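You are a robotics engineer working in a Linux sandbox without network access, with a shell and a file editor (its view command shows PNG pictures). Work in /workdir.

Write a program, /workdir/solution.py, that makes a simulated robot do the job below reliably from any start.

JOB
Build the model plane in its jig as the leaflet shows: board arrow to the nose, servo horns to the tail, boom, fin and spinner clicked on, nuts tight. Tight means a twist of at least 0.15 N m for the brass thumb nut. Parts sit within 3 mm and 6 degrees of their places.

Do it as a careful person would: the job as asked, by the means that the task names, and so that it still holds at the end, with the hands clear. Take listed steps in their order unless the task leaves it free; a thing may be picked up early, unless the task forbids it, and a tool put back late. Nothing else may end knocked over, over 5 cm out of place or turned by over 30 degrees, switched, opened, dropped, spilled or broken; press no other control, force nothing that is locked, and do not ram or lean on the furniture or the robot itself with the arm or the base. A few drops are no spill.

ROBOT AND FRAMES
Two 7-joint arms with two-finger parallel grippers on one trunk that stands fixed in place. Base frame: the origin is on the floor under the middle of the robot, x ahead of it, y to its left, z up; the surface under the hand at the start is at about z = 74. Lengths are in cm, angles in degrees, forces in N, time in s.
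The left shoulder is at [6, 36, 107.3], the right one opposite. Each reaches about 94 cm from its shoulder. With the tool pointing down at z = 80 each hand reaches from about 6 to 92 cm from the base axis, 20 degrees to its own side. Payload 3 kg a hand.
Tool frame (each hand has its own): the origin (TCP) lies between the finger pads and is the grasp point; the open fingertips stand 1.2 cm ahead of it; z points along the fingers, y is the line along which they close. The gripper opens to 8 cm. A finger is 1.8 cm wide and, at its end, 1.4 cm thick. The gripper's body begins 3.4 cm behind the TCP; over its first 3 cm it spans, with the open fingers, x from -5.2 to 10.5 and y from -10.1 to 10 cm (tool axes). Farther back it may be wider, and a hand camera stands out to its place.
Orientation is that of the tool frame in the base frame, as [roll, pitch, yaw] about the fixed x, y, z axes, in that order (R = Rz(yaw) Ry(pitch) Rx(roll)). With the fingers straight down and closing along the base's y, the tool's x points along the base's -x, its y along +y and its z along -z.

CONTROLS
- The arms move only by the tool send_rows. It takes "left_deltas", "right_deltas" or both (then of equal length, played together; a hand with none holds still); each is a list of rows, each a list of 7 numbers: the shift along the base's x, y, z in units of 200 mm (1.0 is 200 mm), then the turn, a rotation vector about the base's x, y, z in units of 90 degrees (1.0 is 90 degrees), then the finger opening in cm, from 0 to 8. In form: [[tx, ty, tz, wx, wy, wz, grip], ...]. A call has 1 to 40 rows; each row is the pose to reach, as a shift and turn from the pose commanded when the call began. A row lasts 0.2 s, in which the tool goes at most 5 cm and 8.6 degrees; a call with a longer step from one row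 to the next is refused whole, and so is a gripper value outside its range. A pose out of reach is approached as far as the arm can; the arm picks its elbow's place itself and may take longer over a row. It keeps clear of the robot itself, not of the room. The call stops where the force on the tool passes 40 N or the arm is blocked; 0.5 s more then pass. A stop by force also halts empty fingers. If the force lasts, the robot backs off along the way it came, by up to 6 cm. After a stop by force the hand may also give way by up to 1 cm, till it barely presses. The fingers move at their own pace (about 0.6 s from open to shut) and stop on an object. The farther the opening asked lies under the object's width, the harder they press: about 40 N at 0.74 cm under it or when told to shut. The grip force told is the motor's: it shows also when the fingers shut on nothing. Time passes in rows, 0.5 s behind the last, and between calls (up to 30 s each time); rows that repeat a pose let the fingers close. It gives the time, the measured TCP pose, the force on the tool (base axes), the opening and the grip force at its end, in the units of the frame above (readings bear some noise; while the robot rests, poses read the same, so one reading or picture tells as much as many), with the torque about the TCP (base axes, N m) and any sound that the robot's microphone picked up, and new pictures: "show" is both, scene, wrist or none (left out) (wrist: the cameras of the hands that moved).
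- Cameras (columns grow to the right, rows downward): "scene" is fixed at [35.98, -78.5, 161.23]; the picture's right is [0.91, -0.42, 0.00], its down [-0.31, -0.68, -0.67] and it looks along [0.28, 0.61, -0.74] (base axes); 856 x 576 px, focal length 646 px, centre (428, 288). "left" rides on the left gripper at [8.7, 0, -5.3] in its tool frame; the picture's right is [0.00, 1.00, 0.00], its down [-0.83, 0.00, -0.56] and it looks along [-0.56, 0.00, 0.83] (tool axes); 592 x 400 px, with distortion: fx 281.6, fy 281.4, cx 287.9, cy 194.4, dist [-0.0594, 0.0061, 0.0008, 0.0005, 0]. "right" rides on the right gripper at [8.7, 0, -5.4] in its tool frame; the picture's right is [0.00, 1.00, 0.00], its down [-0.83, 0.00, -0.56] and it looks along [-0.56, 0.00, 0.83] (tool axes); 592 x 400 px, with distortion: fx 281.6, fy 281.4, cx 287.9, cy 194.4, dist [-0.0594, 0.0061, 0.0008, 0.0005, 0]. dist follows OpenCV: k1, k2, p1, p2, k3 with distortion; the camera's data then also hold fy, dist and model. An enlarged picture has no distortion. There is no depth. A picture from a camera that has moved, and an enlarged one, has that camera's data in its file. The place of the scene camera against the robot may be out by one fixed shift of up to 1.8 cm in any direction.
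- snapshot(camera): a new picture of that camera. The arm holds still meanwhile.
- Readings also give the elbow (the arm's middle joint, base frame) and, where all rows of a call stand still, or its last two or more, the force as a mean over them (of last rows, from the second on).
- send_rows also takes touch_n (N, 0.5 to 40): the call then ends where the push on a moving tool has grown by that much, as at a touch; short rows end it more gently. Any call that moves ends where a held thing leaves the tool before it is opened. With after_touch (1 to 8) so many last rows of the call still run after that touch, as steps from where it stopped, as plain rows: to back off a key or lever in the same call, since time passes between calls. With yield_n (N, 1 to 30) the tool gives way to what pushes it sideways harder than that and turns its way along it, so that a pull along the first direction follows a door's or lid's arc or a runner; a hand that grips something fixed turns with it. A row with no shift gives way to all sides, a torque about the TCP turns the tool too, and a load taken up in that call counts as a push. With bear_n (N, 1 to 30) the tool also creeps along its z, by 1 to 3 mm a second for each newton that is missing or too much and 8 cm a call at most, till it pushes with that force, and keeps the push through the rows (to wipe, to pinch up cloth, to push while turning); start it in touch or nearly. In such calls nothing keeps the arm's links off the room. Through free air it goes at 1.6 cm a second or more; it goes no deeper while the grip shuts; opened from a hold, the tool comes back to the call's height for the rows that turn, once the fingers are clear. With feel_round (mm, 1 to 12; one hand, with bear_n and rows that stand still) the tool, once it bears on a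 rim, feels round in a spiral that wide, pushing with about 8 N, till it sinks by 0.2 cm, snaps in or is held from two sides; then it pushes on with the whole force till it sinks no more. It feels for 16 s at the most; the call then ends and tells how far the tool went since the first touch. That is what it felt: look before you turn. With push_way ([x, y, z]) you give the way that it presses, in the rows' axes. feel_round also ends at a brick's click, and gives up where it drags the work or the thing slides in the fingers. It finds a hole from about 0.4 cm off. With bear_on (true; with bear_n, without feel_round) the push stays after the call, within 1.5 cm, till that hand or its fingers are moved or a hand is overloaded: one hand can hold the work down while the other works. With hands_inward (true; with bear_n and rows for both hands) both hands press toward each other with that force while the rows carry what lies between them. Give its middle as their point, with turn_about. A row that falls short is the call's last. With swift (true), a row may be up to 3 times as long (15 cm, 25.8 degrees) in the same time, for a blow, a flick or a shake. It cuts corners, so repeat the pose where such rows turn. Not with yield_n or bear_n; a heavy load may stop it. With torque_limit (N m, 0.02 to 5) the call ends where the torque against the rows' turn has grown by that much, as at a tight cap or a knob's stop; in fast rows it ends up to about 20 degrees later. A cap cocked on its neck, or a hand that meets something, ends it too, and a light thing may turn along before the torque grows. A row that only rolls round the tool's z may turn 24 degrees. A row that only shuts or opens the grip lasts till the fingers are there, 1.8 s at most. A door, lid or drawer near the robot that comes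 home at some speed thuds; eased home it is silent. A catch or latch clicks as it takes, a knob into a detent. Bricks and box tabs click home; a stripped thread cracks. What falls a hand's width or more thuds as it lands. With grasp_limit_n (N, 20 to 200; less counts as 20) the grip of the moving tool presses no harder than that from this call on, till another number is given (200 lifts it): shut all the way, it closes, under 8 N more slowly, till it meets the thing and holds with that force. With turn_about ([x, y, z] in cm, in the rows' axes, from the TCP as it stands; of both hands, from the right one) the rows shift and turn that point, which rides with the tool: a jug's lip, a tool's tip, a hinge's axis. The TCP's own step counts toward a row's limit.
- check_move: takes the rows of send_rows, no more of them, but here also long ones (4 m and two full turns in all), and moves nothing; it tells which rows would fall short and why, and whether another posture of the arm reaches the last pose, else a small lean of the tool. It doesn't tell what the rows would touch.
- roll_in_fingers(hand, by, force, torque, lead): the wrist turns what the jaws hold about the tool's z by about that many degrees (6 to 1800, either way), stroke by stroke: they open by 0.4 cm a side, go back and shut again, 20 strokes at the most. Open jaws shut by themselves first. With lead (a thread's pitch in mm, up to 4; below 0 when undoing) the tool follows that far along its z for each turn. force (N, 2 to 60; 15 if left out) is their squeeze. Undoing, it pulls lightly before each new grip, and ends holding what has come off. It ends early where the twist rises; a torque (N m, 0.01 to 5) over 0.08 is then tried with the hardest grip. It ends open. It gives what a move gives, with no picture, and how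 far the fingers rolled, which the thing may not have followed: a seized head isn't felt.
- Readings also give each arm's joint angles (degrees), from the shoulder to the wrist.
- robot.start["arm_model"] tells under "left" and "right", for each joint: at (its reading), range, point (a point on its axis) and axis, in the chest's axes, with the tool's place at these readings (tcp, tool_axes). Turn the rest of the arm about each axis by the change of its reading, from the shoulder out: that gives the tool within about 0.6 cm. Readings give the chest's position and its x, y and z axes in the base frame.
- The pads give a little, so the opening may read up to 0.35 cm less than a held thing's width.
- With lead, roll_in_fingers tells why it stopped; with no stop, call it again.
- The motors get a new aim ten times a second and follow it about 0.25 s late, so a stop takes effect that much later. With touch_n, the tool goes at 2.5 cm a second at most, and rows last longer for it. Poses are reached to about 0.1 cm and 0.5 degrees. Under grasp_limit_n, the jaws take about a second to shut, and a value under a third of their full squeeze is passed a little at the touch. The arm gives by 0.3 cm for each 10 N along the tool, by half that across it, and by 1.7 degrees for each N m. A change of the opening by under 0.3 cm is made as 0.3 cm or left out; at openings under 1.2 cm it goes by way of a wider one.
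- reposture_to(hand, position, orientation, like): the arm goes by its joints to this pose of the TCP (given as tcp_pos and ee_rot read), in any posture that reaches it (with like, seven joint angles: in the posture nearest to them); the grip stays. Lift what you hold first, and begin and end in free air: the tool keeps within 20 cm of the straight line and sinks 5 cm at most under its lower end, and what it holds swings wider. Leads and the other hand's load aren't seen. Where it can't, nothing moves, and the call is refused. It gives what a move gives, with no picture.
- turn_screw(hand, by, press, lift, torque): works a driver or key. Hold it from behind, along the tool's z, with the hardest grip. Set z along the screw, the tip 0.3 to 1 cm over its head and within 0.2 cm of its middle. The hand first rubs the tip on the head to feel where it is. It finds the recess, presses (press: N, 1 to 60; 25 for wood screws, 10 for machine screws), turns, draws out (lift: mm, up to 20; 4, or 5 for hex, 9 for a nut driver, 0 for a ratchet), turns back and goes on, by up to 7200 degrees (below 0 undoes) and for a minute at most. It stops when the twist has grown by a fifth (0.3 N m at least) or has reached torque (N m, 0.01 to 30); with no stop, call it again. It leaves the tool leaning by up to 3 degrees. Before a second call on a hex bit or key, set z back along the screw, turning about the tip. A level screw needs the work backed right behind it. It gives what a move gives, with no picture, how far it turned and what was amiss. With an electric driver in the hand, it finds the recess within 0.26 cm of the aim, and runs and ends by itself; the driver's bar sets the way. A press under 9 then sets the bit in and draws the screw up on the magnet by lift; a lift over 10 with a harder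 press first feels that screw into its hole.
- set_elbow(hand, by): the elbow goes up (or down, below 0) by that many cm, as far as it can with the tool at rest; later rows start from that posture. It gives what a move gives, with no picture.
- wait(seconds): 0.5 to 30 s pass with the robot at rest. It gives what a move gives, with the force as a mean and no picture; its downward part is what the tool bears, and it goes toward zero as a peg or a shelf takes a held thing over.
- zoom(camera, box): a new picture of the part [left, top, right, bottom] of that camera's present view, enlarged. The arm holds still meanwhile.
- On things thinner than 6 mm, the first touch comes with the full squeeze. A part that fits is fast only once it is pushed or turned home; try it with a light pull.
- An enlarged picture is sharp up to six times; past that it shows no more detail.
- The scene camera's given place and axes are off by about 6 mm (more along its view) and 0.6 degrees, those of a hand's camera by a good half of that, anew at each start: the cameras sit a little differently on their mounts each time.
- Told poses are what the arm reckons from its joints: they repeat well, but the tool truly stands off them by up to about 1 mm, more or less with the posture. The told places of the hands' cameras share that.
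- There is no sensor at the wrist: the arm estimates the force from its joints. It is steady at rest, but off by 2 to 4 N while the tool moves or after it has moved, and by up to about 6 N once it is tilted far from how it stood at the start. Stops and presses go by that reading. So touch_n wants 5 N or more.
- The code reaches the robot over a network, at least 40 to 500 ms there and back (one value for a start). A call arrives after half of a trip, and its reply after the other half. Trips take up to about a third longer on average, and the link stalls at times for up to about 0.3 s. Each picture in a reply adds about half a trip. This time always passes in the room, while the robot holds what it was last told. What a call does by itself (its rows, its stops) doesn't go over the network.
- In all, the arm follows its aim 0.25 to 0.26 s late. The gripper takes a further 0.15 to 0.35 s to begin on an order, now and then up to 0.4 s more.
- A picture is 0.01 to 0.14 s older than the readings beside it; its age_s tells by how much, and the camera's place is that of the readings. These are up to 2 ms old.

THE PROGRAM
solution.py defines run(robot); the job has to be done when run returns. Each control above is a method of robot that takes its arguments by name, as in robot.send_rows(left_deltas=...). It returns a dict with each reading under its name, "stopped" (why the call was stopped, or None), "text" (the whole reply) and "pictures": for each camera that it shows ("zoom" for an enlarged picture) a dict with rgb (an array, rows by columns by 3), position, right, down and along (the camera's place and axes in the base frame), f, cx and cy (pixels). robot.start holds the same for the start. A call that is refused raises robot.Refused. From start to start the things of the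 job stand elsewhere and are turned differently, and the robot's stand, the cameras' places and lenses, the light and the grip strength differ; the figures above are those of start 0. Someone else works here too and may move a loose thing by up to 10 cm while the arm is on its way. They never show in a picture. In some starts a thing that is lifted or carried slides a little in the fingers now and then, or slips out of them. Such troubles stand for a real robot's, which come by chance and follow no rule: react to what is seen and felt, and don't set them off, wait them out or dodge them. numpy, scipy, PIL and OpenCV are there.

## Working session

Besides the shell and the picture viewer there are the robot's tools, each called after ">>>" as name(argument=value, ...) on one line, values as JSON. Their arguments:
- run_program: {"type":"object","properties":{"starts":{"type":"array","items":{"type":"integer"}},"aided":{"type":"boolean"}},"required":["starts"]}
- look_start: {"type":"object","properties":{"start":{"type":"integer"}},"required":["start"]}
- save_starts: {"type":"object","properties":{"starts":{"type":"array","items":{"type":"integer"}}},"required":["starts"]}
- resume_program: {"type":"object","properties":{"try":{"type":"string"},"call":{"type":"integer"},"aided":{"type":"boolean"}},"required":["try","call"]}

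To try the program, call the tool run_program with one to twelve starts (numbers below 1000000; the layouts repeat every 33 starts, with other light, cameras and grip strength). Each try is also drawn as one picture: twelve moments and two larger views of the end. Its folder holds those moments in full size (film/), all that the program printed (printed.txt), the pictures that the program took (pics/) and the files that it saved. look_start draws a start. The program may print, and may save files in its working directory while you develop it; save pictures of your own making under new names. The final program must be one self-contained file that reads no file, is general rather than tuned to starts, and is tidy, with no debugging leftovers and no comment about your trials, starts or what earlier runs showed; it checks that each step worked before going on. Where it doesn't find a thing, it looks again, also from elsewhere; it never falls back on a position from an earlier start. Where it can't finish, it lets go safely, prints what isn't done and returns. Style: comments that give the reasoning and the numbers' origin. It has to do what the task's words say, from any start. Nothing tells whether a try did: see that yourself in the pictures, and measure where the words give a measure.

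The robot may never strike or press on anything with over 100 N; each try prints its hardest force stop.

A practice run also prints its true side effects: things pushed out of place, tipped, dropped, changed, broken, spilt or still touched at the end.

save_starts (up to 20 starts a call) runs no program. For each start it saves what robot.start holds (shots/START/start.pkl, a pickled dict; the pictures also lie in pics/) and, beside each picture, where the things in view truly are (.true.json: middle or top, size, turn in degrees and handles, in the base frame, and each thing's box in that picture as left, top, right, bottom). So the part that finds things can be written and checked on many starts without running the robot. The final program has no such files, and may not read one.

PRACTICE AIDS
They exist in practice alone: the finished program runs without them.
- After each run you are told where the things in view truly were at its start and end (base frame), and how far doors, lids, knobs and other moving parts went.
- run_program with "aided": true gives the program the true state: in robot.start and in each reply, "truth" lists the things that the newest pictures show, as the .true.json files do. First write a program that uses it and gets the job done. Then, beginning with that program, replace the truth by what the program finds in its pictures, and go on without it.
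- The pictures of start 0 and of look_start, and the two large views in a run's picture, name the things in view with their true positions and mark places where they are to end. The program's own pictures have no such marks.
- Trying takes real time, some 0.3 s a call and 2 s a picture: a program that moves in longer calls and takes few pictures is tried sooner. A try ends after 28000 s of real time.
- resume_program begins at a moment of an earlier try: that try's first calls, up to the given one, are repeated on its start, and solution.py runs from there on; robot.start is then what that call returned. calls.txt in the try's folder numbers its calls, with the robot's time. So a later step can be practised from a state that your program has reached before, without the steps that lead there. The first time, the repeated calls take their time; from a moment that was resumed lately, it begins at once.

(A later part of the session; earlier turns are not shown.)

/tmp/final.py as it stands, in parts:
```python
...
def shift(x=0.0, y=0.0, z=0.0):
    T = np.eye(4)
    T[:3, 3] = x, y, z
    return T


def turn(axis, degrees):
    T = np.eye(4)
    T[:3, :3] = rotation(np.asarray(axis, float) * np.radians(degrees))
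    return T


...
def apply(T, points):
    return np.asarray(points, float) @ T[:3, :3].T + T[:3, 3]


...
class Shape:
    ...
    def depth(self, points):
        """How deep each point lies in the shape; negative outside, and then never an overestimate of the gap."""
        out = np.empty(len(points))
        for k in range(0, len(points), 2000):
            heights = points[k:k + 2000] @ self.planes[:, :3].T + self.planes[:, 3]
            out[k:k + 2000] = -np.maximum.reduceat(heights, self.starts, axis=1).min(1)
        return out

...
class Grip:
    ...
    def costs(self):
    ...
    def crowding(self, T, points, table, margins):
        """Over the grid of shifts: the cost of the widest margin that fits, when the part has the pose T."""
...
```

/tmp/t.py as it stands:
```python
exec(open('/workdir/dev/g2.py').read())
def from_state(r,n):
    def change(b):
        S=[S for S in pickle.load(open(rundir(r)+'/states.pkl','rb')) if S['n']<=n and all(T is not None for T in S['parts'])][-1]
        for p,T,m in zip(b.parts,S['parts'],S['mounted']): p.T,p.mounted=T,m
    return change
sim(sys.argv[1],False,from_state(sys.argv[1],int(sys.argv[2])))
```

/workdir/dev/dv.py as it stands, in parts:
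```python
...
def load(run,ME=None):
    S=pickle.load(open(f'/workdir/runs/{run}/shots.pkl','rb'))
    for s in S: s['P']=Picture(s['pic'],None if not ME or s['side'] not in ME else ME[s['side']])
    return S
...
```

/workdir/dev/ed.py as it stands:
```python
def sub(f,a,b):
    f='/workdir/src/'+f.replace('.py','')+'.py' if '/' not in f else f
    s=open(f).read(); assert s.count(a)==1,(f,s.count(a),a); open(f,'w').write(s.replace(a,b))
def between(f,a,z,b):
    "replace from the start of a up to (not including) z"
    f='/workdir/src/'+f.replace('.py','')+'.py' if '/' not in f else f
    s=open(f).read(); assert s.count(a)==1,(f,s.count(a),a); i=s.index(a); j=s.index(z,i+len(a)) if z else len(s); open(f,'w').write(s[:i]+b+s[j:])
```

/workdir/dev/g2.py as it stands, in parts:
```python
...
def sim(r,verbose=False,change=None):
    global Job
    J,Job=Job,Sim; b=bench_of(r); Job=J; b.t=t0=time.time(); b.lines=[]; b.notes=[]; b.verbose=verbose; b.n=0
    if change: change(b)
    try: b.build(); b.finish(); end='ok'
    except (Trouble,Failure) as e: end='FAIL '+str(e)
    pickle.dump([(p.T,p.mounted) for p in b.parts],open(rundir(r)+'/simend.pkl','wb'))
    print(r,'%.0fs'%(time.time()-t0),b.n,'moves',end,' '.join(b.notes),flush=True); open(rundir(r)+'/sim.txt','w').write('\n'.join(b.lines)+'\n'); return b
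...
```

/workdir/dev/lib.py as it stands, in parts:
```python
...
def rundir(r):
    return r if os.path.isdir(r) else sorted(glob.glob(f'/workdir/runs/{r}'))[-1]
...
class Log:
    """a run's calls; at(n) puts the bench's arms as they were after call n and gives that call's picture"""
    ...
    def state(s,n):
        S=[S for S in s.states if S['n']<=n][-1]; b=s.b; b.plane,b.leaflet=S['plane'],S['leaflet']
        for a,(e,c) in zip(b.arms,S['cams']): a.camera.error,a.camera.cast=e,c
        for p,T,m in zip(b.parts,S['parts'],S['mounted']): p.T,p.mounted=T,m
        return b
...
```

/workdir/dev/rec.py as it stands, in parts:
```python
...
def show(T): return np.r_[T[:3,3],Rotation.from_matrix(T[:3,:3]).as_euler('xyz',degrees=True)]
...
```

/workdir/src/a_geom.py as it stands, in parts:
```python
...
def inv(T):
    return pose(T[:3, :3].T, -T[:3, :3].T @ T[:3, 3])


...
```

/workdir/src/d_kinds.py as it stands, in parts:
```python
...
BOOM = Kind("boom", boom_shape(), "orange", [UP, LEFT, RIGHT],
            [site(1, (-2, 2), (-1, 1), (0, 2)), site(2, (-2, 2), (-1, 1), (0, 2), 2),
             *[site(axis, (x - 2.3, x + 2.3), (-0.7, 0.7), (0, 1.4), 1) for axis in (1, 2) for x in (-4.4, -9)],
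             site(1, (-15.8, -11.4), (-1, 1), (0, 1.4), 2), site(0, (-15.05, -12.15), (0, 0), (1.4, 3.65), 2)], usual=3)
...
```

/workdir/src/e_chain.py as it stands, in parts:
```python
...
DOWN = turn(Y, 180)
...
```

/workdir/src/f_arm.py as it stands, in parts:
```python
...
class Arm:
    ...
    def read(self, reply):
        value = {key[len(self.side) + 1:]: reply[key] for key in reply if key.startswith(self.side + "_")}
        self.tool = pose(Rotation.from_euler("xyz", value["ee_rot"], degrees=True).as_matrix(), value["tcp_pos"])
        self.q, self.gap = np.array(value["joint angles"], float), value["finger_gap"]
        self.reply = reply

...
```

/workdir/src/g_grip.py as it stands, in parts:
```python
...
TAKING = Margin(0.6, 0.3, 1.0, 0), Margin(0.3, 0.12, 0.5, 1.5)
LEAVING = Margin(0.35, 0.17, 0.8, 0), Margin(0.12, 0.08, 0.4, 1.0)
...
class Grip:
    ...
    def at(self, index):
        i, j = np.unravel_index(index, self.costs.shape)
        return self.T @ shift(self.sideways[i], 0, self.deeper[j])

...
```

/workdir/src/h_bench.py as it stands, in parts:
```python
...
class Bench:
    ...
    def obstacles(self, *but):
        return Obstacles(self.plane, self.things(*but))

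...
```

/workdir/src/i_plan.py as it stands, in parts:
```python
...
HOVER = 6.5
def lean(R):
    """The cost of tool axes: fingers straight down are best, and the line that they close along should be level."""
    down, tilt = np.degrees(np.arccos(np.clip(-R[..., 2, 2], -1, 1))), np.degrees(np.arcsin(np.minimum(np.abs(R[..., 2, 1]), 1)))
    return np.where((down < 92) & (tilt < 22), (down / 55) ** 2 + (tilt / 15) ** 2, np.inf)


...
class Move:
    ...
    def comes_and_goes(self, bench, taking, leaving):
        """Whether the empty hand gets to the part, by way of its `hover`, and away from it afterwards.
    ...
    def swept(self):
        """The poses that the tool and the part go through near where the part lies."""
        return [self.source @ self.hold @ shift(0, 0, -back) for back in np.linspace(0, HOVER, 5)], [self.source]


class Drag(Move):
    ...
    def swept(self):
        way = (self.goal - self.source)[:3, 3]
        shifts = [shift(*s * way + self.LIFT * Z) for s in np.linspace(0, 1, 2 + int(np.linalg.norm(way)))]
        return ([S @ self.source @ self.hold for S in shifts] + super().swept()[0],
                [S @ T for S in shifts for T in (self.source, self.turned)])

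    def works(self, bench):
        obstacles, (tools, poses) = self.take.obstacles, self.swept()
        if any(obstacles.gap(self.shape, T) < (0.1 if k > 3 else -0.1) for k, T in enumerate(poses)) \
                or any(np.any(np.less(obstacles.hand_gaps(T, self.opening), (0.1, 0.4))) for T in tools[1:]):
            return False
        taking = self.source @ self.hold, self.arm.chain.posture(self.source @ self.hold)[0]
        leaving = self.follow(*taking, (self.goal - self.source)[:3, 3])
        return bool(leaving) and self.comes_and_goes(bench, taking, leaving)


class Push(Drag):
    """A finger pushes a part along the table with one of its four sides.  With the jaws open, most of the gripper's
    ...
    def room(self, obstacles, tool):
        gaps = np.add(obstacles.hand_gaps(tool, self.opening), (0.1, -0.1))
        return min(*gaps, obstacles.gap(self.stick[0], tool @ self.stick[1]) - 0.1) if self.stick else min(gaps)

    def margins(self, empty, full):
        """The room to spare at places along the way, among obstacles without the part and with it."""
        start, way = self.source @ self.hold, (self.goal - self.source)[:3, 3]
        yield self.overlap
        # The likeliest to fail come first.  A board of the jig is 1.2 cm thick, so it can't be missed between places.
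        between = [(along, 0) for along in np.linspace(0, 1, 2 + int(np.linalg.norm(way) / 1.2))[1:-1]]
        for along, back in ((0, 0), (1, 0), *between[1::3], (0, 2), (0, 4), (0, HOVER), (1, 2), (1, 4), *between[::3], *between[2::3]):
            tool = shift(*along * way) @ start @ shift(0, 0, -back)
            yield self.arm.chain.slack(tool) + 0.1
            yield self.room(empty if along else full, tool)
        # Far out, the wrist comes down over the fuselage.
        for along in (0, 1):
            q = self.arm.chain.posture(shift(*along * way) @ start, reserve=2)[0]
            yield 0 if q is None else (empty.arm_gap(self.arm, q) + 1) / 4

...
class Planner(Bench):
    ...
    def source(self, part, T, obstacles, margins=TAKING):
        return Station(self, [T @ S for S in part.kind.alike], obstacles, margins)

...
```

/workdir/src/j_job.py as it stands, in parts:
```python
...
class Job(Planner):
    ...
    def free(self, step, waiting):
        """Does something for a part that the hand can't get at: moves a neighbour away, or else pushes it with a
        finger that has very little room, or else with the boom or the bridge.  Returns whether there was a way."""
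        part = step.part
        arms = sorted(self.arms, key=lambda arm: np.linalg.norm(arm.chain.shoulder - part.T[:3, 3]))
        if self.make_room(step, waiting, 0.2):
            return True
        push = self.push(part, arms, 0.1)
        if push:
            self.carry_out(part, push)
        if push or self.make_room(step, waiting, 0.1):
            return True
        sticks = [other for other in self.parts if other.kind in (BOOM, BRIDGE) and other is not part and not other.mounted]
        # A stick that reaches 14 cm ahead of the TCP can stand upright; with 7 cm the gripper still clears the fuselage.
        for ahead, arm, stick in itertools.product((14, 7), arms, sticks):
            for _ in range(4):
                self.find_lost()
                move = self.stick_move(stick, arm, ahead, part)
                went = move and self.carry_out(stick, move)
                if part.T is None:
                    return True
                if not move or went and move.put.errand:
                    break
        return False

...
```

```bash
cd /workdir; python - <<'E'
exec(open('/workdir/dev/ed.py').read())
sub('i_plan','''        # The likeliest to fail come first.  A board of the jig is 1.2 cm thick, so it can't be missed between places.
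        between = [(along, 0) for along in np.linspace(0, 1, 2 + int(np.linalg.norm(way) / 1.2))[1:-1]]
        for along, back in ((0, 0), (1, 0), *between[1::3], (0, 2), (0, 4), (0, HOVER), (1, 2), (1, 4), *between[::3], *between[2::3]):
''','''        # The likeliest to fail come first.  The places are 0.5 cm apart, lest a corner of the jig be missed between them.
        between = [(along, 0) for along in np.linspace(0, 1, 2 + int(2 * np.linalg.norm(way)))[1:-1]]
        for along, back in itertools.chain([(0, 0), (1, 0)], between[3::7], [(0, 2), (0, 4), (0, HOVER), (1, 2), (1, 4)],
                                           *(between[k::7] for k in (0, 5, 1, 4, 2, 6))):
''')
sub('j_job','''        # A stick that reaches 14 cm ahead of the TCP can stand upright; with 7 cm the gripper still clears the fuselage.
        for ahead, arm, stick in itertools.product((14, 7), arms, sticks):''','''        # A stick that reaches 13 cm ahead of the TCP can stand upright; with 7 cm the gripper still clears the fuselage.
        for ahead, arm, stick in itertools.product((13, 7), arms, sticks):''')
E
cat > /tmp/a.py <<'E'
import sys; sys.argv=['x']; exec(open('/workdir/dev/g2.py').read())
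r='044_start170'; SS=pickle.load(open(rundir(r)+'/states.pkl','rb'))
def change(b):
    S=[S for S in SS if S['n']<=362][-1]; S2=[S for S in SS if S['n']<=410][-1]
    for p,T,m in zip(b.parts,S['parts'],S['mounted']): p.T,p.mounted=T,m
    b.parts[-1].T=S2['parts'][-1]
sim(r,True,change)
E
(timeout 570 python /tmp/t.py 044_start170 362 > /tmp/o2 2>&1 &) ; timeout 570 python /tmp/a.py 2>&1 | sed 's/np.float64//g' | cut -c1-170 | head -14; cat /tmp/o2
```

```text
60.5s   pushes [((-3.5), (-0.41)), ((-3.5), (-0.46)), ((-3.5), (-0.46)), ((-3.6), (-0.46)), ((-3.7), (-0.44))]
44.2s   pushes [((-3.0), (-0.44)), ((-3.1), (-0.43)), ((-3.5), (-0.43)), ((-3.6), (-0.46)), ((-3.6), (-0.45))]
49.9s   pushes [((-2.9), (-0.4)), ((-3.0), (-0.41)), ((-3.1), (-0.42)), ((-3.4), (-0.39)), ((-3.6), (-0.44))]
44.6s   pushes [((-3.5), (-0.45)), ((-3.6), (-0.42)), ((-3.6), (-0.42)), ((-3.8), (-0.42)), ((-3.9), (-0.45))]
90.9s boom move l c5.6 w2.9+0.6/0.7 -10>+66 h[-13.6    0.97   3.31]
 1.1s boom stick r c0.8 w2.0+1.2/0.7 -30>-30 h[0.41 0.   1.71]
83.8s   pushes [((1.8), (-0.13)), ((1.8), (-0.13)), ((1.7), (-0.14)), ((1.4), (-0.14)), ((-1.4), (-0.39))]
11.5s boom move l c0.1 w2.0+1.2/0.7 -0>-0 h[0.   0.   1.45]
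 1.1s boom stick l c0.9 w2.0+1.2/0.7 -30>-30 h[0.38 0.   1.66]
74.1s   pushes [((-4.1), (-0.67)), ((-4.2), (-0.69)), ((-4.6), (-0.7)), ((-4.7), (-0.73)), ((-4.9), (-0.75))]
044_start170 469s 4 moves FAIL the spinner lies where no hand can take it [60s pushes] [44s pushes] [50s pushes] [45s pushes] [91s boom move l c5.6] [1s boom stick r c0.8
The plane is built.
044_start170 190s 16 moves ok [164s spinner push r c1.9] [2s boom move l c5.6]
```

```bash
cd /workdir; cat > /tmp/a.py <<'E'
import sys; sys.argv=['x']; exec(open('/workdir/dev/g2.py').read())
L=Log('044_start170'); b=L.state(440); sp=b.parts[-1]
for a in b.arms: a.aim=a.tool=a.parking; a.q=a.parked
boom=[p for p in b.parts if p.kind is BOOM][0]; print(show(inv(b.plane)@boom.T))
ob=b.obstacles(boom)
for rest in BOOM.rests[:2]:
  T=b.plane@shift(20,-25,0)@turn(Z,90)@rest; print('rest',show(rest))
  for g in BOOM.grips:
    if g.ahead>9 and lean(T@g.T)<np.inf and g.costs.min()<np.inf:
        c=[(g.costs+g.crowding(T,ob.points[:1],b.plane[2,3],m)) for m in (TAKING,LEAVING[:1],LEAVING)]
        if np.isfinite(c[2].min()): print(g.axis,g.T[:3,3],'ahead %.1f'%g.ahead,'down %.0f'%np.degrees(np.arccos(-(T@g.T)[2,2])),'cam up' if (T@g.T)[2,0]>0 else 'cam down',[round(x.min(),1) for x in c], g.at(c[2].argmin())[:3,3])
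E
python /tmp/a.py
```

```text
[ 26.03 -21.78   0.     0.    -0.    89.36]
rest [0. 0. 0. 0. 0. 0.]
1 [0. 0. 1.] ahead 10.9 down 40 cam up [np.float64(0.2), np.float64(0.2), np.float64(0.2)] [0.58 0.   1.69]
1 [0. 0. 1.] ahead 12.7 down 50 cam up [np.float64(0.6), np.float64(0.3), np.float64(0.3)] [1.01 0.   1.85]
1 [-13.6   0.    0.7] ahead 10.6 down 40 cam up [np.float64(2.9), np.float64(2.9), np.float64(2.9)] [-14.44   0.     1.7 ]
1 [-13.6   0.    0.7] ahead 12.4 down 50 cam up [np.float64(4.2), np.float64(3.4), np.float64(3.4)] [-14.97   0.     1.85]
rest [ 0.  0.  1. 90.  0.  0.]
2 [0. 0. 1.] ahead 10.9 down 40 cam up [np.float64(2.2), np.float64(2.2), np.float64(2.2)] [0.58 0.69 1.  ]
2 [0. 0. 1.] ahead 12.7 down 50 cam up [np.float64(2.6), np.float64(2.3), np.float64(2.3)] [1.01 0.85 1.  ]
2 [-4.4  0.   0.7] ahead 9.4 down 50 cam up [np.float64(2.6), np.float64(2.6), np.float64(2.6)] [-3.49  1.19  0.7 ]
2 [-9.   0.   0.7] ahead 9.1 down 50 cam up [np.float64(2.3), np.float64(1.8), np.float64(1.8)] [-10.56   0.88   0.7 ]
```

```bash
cd /workdir; sed -i 's/A stick that reaches 13 cm ahead/A stick that reaches 12 cm ahead/; s/itertools.product((13, 7), arms, sticks)/itertools.product((12, 7), arms, sticks)/' src/j_job.py
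cat > /tmp/a.py <<'E'
import sys; sys.argv=['x']; exec(open('/workdir/dev/g2.py').read())
r='044_start170'; SS=pickle.load(open(rundir(r)+'/states.pkl','rb'))
def change(b):
    S=[S for S in SS if S['n']<=362][-1]; S2=[S for S in SS if S['n']<=410][-1]
    for p,T,m in zip(b.parts,S['parts'],S['mounted']): p.T,p.mounted=T,m
    b.parts[-1].T=S2['parts'][-1]
sim(r,True,change)
E
timeout 570 python /tmp/a.py 2>&1 | sed 's/np.float64//g' | cut -c1-170 | head -14
```

```text
60.6s   pushes [((-3.5), (-0.41)), ((-3.5), (-0.46)), ((-3.5), (-0.46)), ((-3.6), (-0.46)), ((-3.7), (-0.44))]
45.8s   pushes [((-3.0), (-0.44)), ((-3.1), (-0.43)), ((-3.5), (-0.43)), ((-3.6), (-0.46)), ((-3.6), (-0.45))]
51.8s   pushes [((-2.9), (-0.4)), ((-3.0), (-0.41)), ((-3.1), (-0.42)), ((-3.4), (-0.39)), ((-3.6), (-0.44))]
46.7s   pushes [((-3.5), (-0.45)), ((-3.6), (-0.42)), ((-3.6), (-0.42)), ((-3.8), (-0.42)), ((-3.9), (-0.45))]
 1.8s boom move l c5.6 w2.9+0.6/0.7 -10>+66 h[-13.6    0.97   3.31]
 1.0s boom stick r c2.3 w2.0+1.2/0.7 +50>+50 h[1.24 0.   2.04]
92.1s   pushes [((6.1), (0.25)), ((5.9), (0.23)), ((5.9), (0.23)), ((5.7), (0.21)), ((4.4), (0.07))]
 8.6s boom stick l c7.4 w2.0+0.6/0.7 +50>+50 h[-14.97   0.     1.85]
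80.9s   pushes [((-4.9), (-0.71)), ((-5.1), (-0.72)), ((-5.5), (-0.75)), ((-5.5), (-0.72)), ((-5.5), (-0.79))]
 7.7s boom stick r c0.9 w2.0+1.2/0.7 +30>+30 h[0.38 0.   1.66]
70.9s   pushes [((1.7), (-0.13)), ((1.6), (-0.13)), ((1.6), (-0.14)), ((1.5), (-0.15)), ((1.4), (-0.18))]
 9.7s boom move l c0.1 w2.0+1.2/0.7 -0>-0 h[0.   0.   1.45]
 1.0s boom stick l c0.9 w2.0+1.2/0.7 -30>-30 h[0.38 0.   1.66]
62.2s   pushes [((-3.9), (-0.66)), ((-4.4), (-0.71)), ((-4.5), (-0.7)), ((-4.6), (-0.72)), ((-4.7), (-0.71))]
```

```bash
cd /workdir; cat > /tmp/a.py <<'E'
import sys; args=sys.argv[1:]; sys.argv=['x']; exec(open('/workdir/dev/g2.py').read())
L=Log('044_start170'); b=L.state(470); sp=b.parts[-1]; L.at(478)
for a in b.arms: a.aim=a.tool=a.parking; a.q=a.parked
boom=[p for p in b.parts if p.kind is BOOM][0]; boom.T=None
arm=b.arms[1]; arm.gap=1.9
hold=shift(0.4,0,1.6)@turn(Y,50)@DOWN
take=b.source(sp,sp.T,b.obstacles(sp))
p=Push(arm,sp,take,(BOOM.shape,inv(hold)),-X,np.array([-71.8 , 19.7,  -4. ,  -3.1  , 0.5  , 0.3 ,  5.8]))
print(np.round([p.room(take.obstacles,t) for t in p.swept()[0]],2))
for back in np.arange(0,7,.5):
    T=p.source@p.hold@shift(0,0,-back); P=T@inv(hold); loc=apply(inv(P),take.obstacles.points); d=BOOM.shape.depth(loc); k=d.argmax()
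    print(back,round(-d[k],2),loc[k],apply(inv(b.plane),take.obstacles.points[k]))
print(show(inv(b.plane)@p.source@p.hold))
E
python /tmp/a.py
```

```text
[ 0.61  0.77  0.65  0.52  0.49  0.45  0.44  0.4   0.38  0.34  0.31  0.29  0.28  0.61  0.49 -0.08  0.01  0.24]
0.0 0.71 [-16.42  -1.71   0.43] [5.5  3.   0.75]
0.5 0.84 [-16.64  -1.78   0.01] [5.7  3.   0.75]
1.0 0.9 [-16.7   -1.9   -0.51] [6.1  3.   0.75]
1.5 0.67 [-14.32  -0.06   4.47] [5.12 5.05 6.58]
2.0 0.34 [-14.4   -0.2    3.96] [5.5  5.03 6.58]
2.5 -0.06 [-14.68   0.14   3.61] [5.5  5.38 6.58]
3.0 0.05 [-15.06   0.14   3.29] [5.5  5.38 6.58]
3.5 0.06 [-15.03   0.2    3.59] [5.5  5.5  7.33]
4.0 0.37 [-14.53  -1.3    1.77] [7.43 4.5  6.58]
4.5 0.22 [-15.11  -1.22   1.57] [7.19 4.5  6.58]
5.0 0.11 [-15.78  -1.11   1.43] [6.83 4.5  6.58]
5.5 0.21 [-15.76  -1.21   1.38] [7.06 4.5  7.03]
6.0 0.24 [-16.04  -1.22   1.32] [7.01 4.5  7.31]
6.5 0.34 [-15.94  -1.34   1.29] [7.3  4.5  7.81]
[  18.      9.6    10.1  -175.75  -19.65 -163.26]
```

```bash
cd /workdir; python - <<'E'
exec(open('/workdir/dev/ed.py').read())
sub('i_plan','''        # The likeliest to fail come first.  The places are 0.5 cm apart, lest a corner of the jig be missed between them.
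        between = [(along, 0) for along in np.linspace(0, 1, 2 + int(2 * np.linalg.norm(way)))[1:-1]]
        for along, back in itertools.chain([(0, 0), (1, 0)], between[3::7], [(0, 2), (0, 4), (0, HOVER), (1, 2), (1, 4)],
                                           *(between[k::7] for k in (0, 5, 1, 4, 2, 6))):
''','''        # The places on the way in, along and out lie 0.5 cm apart, lest a corner be missed between them.
        places = [(0, back) for back in np.arange(HOVER, 0, -0.5)] + [(1, back) for back in np.arange(0.5, 4, 0.5)] \\
            + [(along, 0) for along in np.linspace(0, 1, 2 + int(2 * np.linalg.norm(way)))[1:-1]]
        # Most tries fail, and a few places far apart show that soonest.
        for along, back in itertools.chain([(0, 0), (1, 0)], *(places[k::7] for k in (3, 0, 5, 1, 4, 2, 6))):
''')
sub('i_plan','''        return bool(leaving) and all(self.room(self.take.obstacles, tool) > 0.04 for tool in self.swept()[0]) \\
            and self.comes_and_goes(bench, taking, leaving)
''','''        return bool(leaving) and self.comes_and_goes(bench, taking, leaving)
''')
E
cat > /tmp/a.py <<'E'
import sys; sys.argv=['x']; exec(open('/workdir/dev/g2.py').read())
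r='044_start170'; SS=pickle.load(open(rundir(r)+'/states.pkl','rb'))
def change(b):
    S=[S for S in SS if S['n']<=362][-1]; S2=[S for S in SS if S['n']<=410][-1]
    for p,T,m in zip(b.parts,S['parts'],S['mounted']): p.T,p.mounted=T,m
    b.parts[-1].T=S2['parts'][-1]
sim(r,True,change)
E
(timeout 570 python /tmp/t.py 044_start170 362 > /tmp/o2 2>&1 &) ; timeout 570 python /tmp/a.py 2>&1 | sed 's/np.float64//g' | cut -c1-170 | head -14; cat /tmp/o2
```

```text
60.5s   pushes [((-3.0), (-0.42)), ((-3.3), (-0.41)), ((-3.6), (-0.42)), ((-3.6), (-0.42)), ((-3.9), (-0.42))]
43.9s   pushes [((-3.0), (-0.4)), ((-3.2), (-0.45)), ((-3.3), (-0.44)), ((-3.3), (-0.45)), ((-3.4), (-0.45))]
53.4s   pushes [((-2.8), (-0.39)), ((-2.9), (-0.41)), ((-3.0), (-0.4)), ((-3.0), (-0.4)), ((-3.2), (-0.47))]
47.9s   pushes [((-3.0), (-0.42)), ((-3.4), (-0.41)), ((-3.8), (-0.41)), ((-4.2), (-0.5)), ((-4.8), (-0.48))]
 1.6s boom move l c5.6 w2.9+0.6/0.7 -10>+66 h[-13.6    0.97   3.31]
 0.9s boom stick r c2.3 w2.0+1.2/0.7 +50>+50 h[1.24 0.   2.04]
119.2s   pushes [((2.8), (-0.02)), ((2.5), (-0.08)), ((1.5), (-0.18)), ((1.4), (-0.18)), ((1.4), (-0.11))]
 7.4s boom stick l c7.4 w2.0+0.6/0.7 +50>+50 h[-14.97   0.     1.85]
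106.0s   pushes [((-5.6), (-0.78)), ((-6.4), (-0.89)), ((-6.6), (-0.8)), ((-7.1), (-0.89)), ((-7.3), (-0.94))]
 7.8s boom stick r c0.9 w2.0+1.2/0.7 +30>+30 h[0.38 0.   1.66]
101.1s   pushes [((-0.5), (-0.33)), ((-2.0), (-0.5)), ((-2.1), (-0.48)), ((-3.1), (-0.57)), ((-4.5), (-0.71))]
 9.2s boom move l c0.1 w2.0+1.2/0.7 -0>-0 h[0.   0.   1.45]
 0.9s boom stick l c0.9 w2.0+1.2/0.7 -30>-30 h[0.38 0.   1.66]
The plane is built.
044_start170 190s 16 moves ok [165s spinner push r c2.0] [3s boom move l c5.6]
```

```bash
cd /workdir && ls && ls bak | tail -5 && wc -l src/*.py && cat dev/sims.sh && cat /tmp/a.py && cat /tmp/t.py
```

```text
bak
dev
pics
runs
shots
sims.out
solution.py
src
start0
view
c9
src_2018
src_2140
src_2304
src_252223
   224 src/a_geom.py
   167 src/b_kit.py
   256 src/c_vision.py
   127 src/d_find.py
   167 src/d_kinds.py
   128 src/e_chain.py
   208 src/f_arm.py
   108 src/g_grip.py
   292 src/h_bench.py
   464 src/i_plan.py
   521 src/j_job.py
  2662 total
#!/bin/bash
cd /workdir; printf "%s\n" "$@" | xargs -P2 -I{} python -c "
import sys; sys.argv=['x']; exec(open('/workdir/dev/g2.py').read()); sim('{}')" 2>&1 | grep --line-buffered -v "^ \|^The plane\|^Traceback" | stdbuf -oL cut -c1-400
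import sys; sys.argv=['x']; exec(open('/workdir/dev/g2.py').read())
r='044_start170'; SS=pickle.load(open(rundir(r)+'/states.pkl','rb'))
def change(b):
    S=[S for S in SS if S['n']<=362][-1]; S2=[S for S in SS if S['n']<=410][-1]
    for p,T,m in zip(b.parts,S['parts'],S['mounted']): p.T,p.mounted=T,m
    b.parts[-1].T=S2['parts'][-1]
sim(r,True,change)
exec(open('/workdir/dev/g2.py').read())
def from_state(r,n):
    def change(b):
        S=[S for S in pickle.load(open(rundir(r)+'/states.pkl','rb')) if S['n']<=n and all(T is not None for T in S['parts'])][-1]
        for p,T,m in zip(b.parts,S['parts'],S['mounted']): p.T,p.mounted=T,m
    return change
sim(sys.argv[1],False,from_state(sys.argv[1],int(sys.argv[2])))
```

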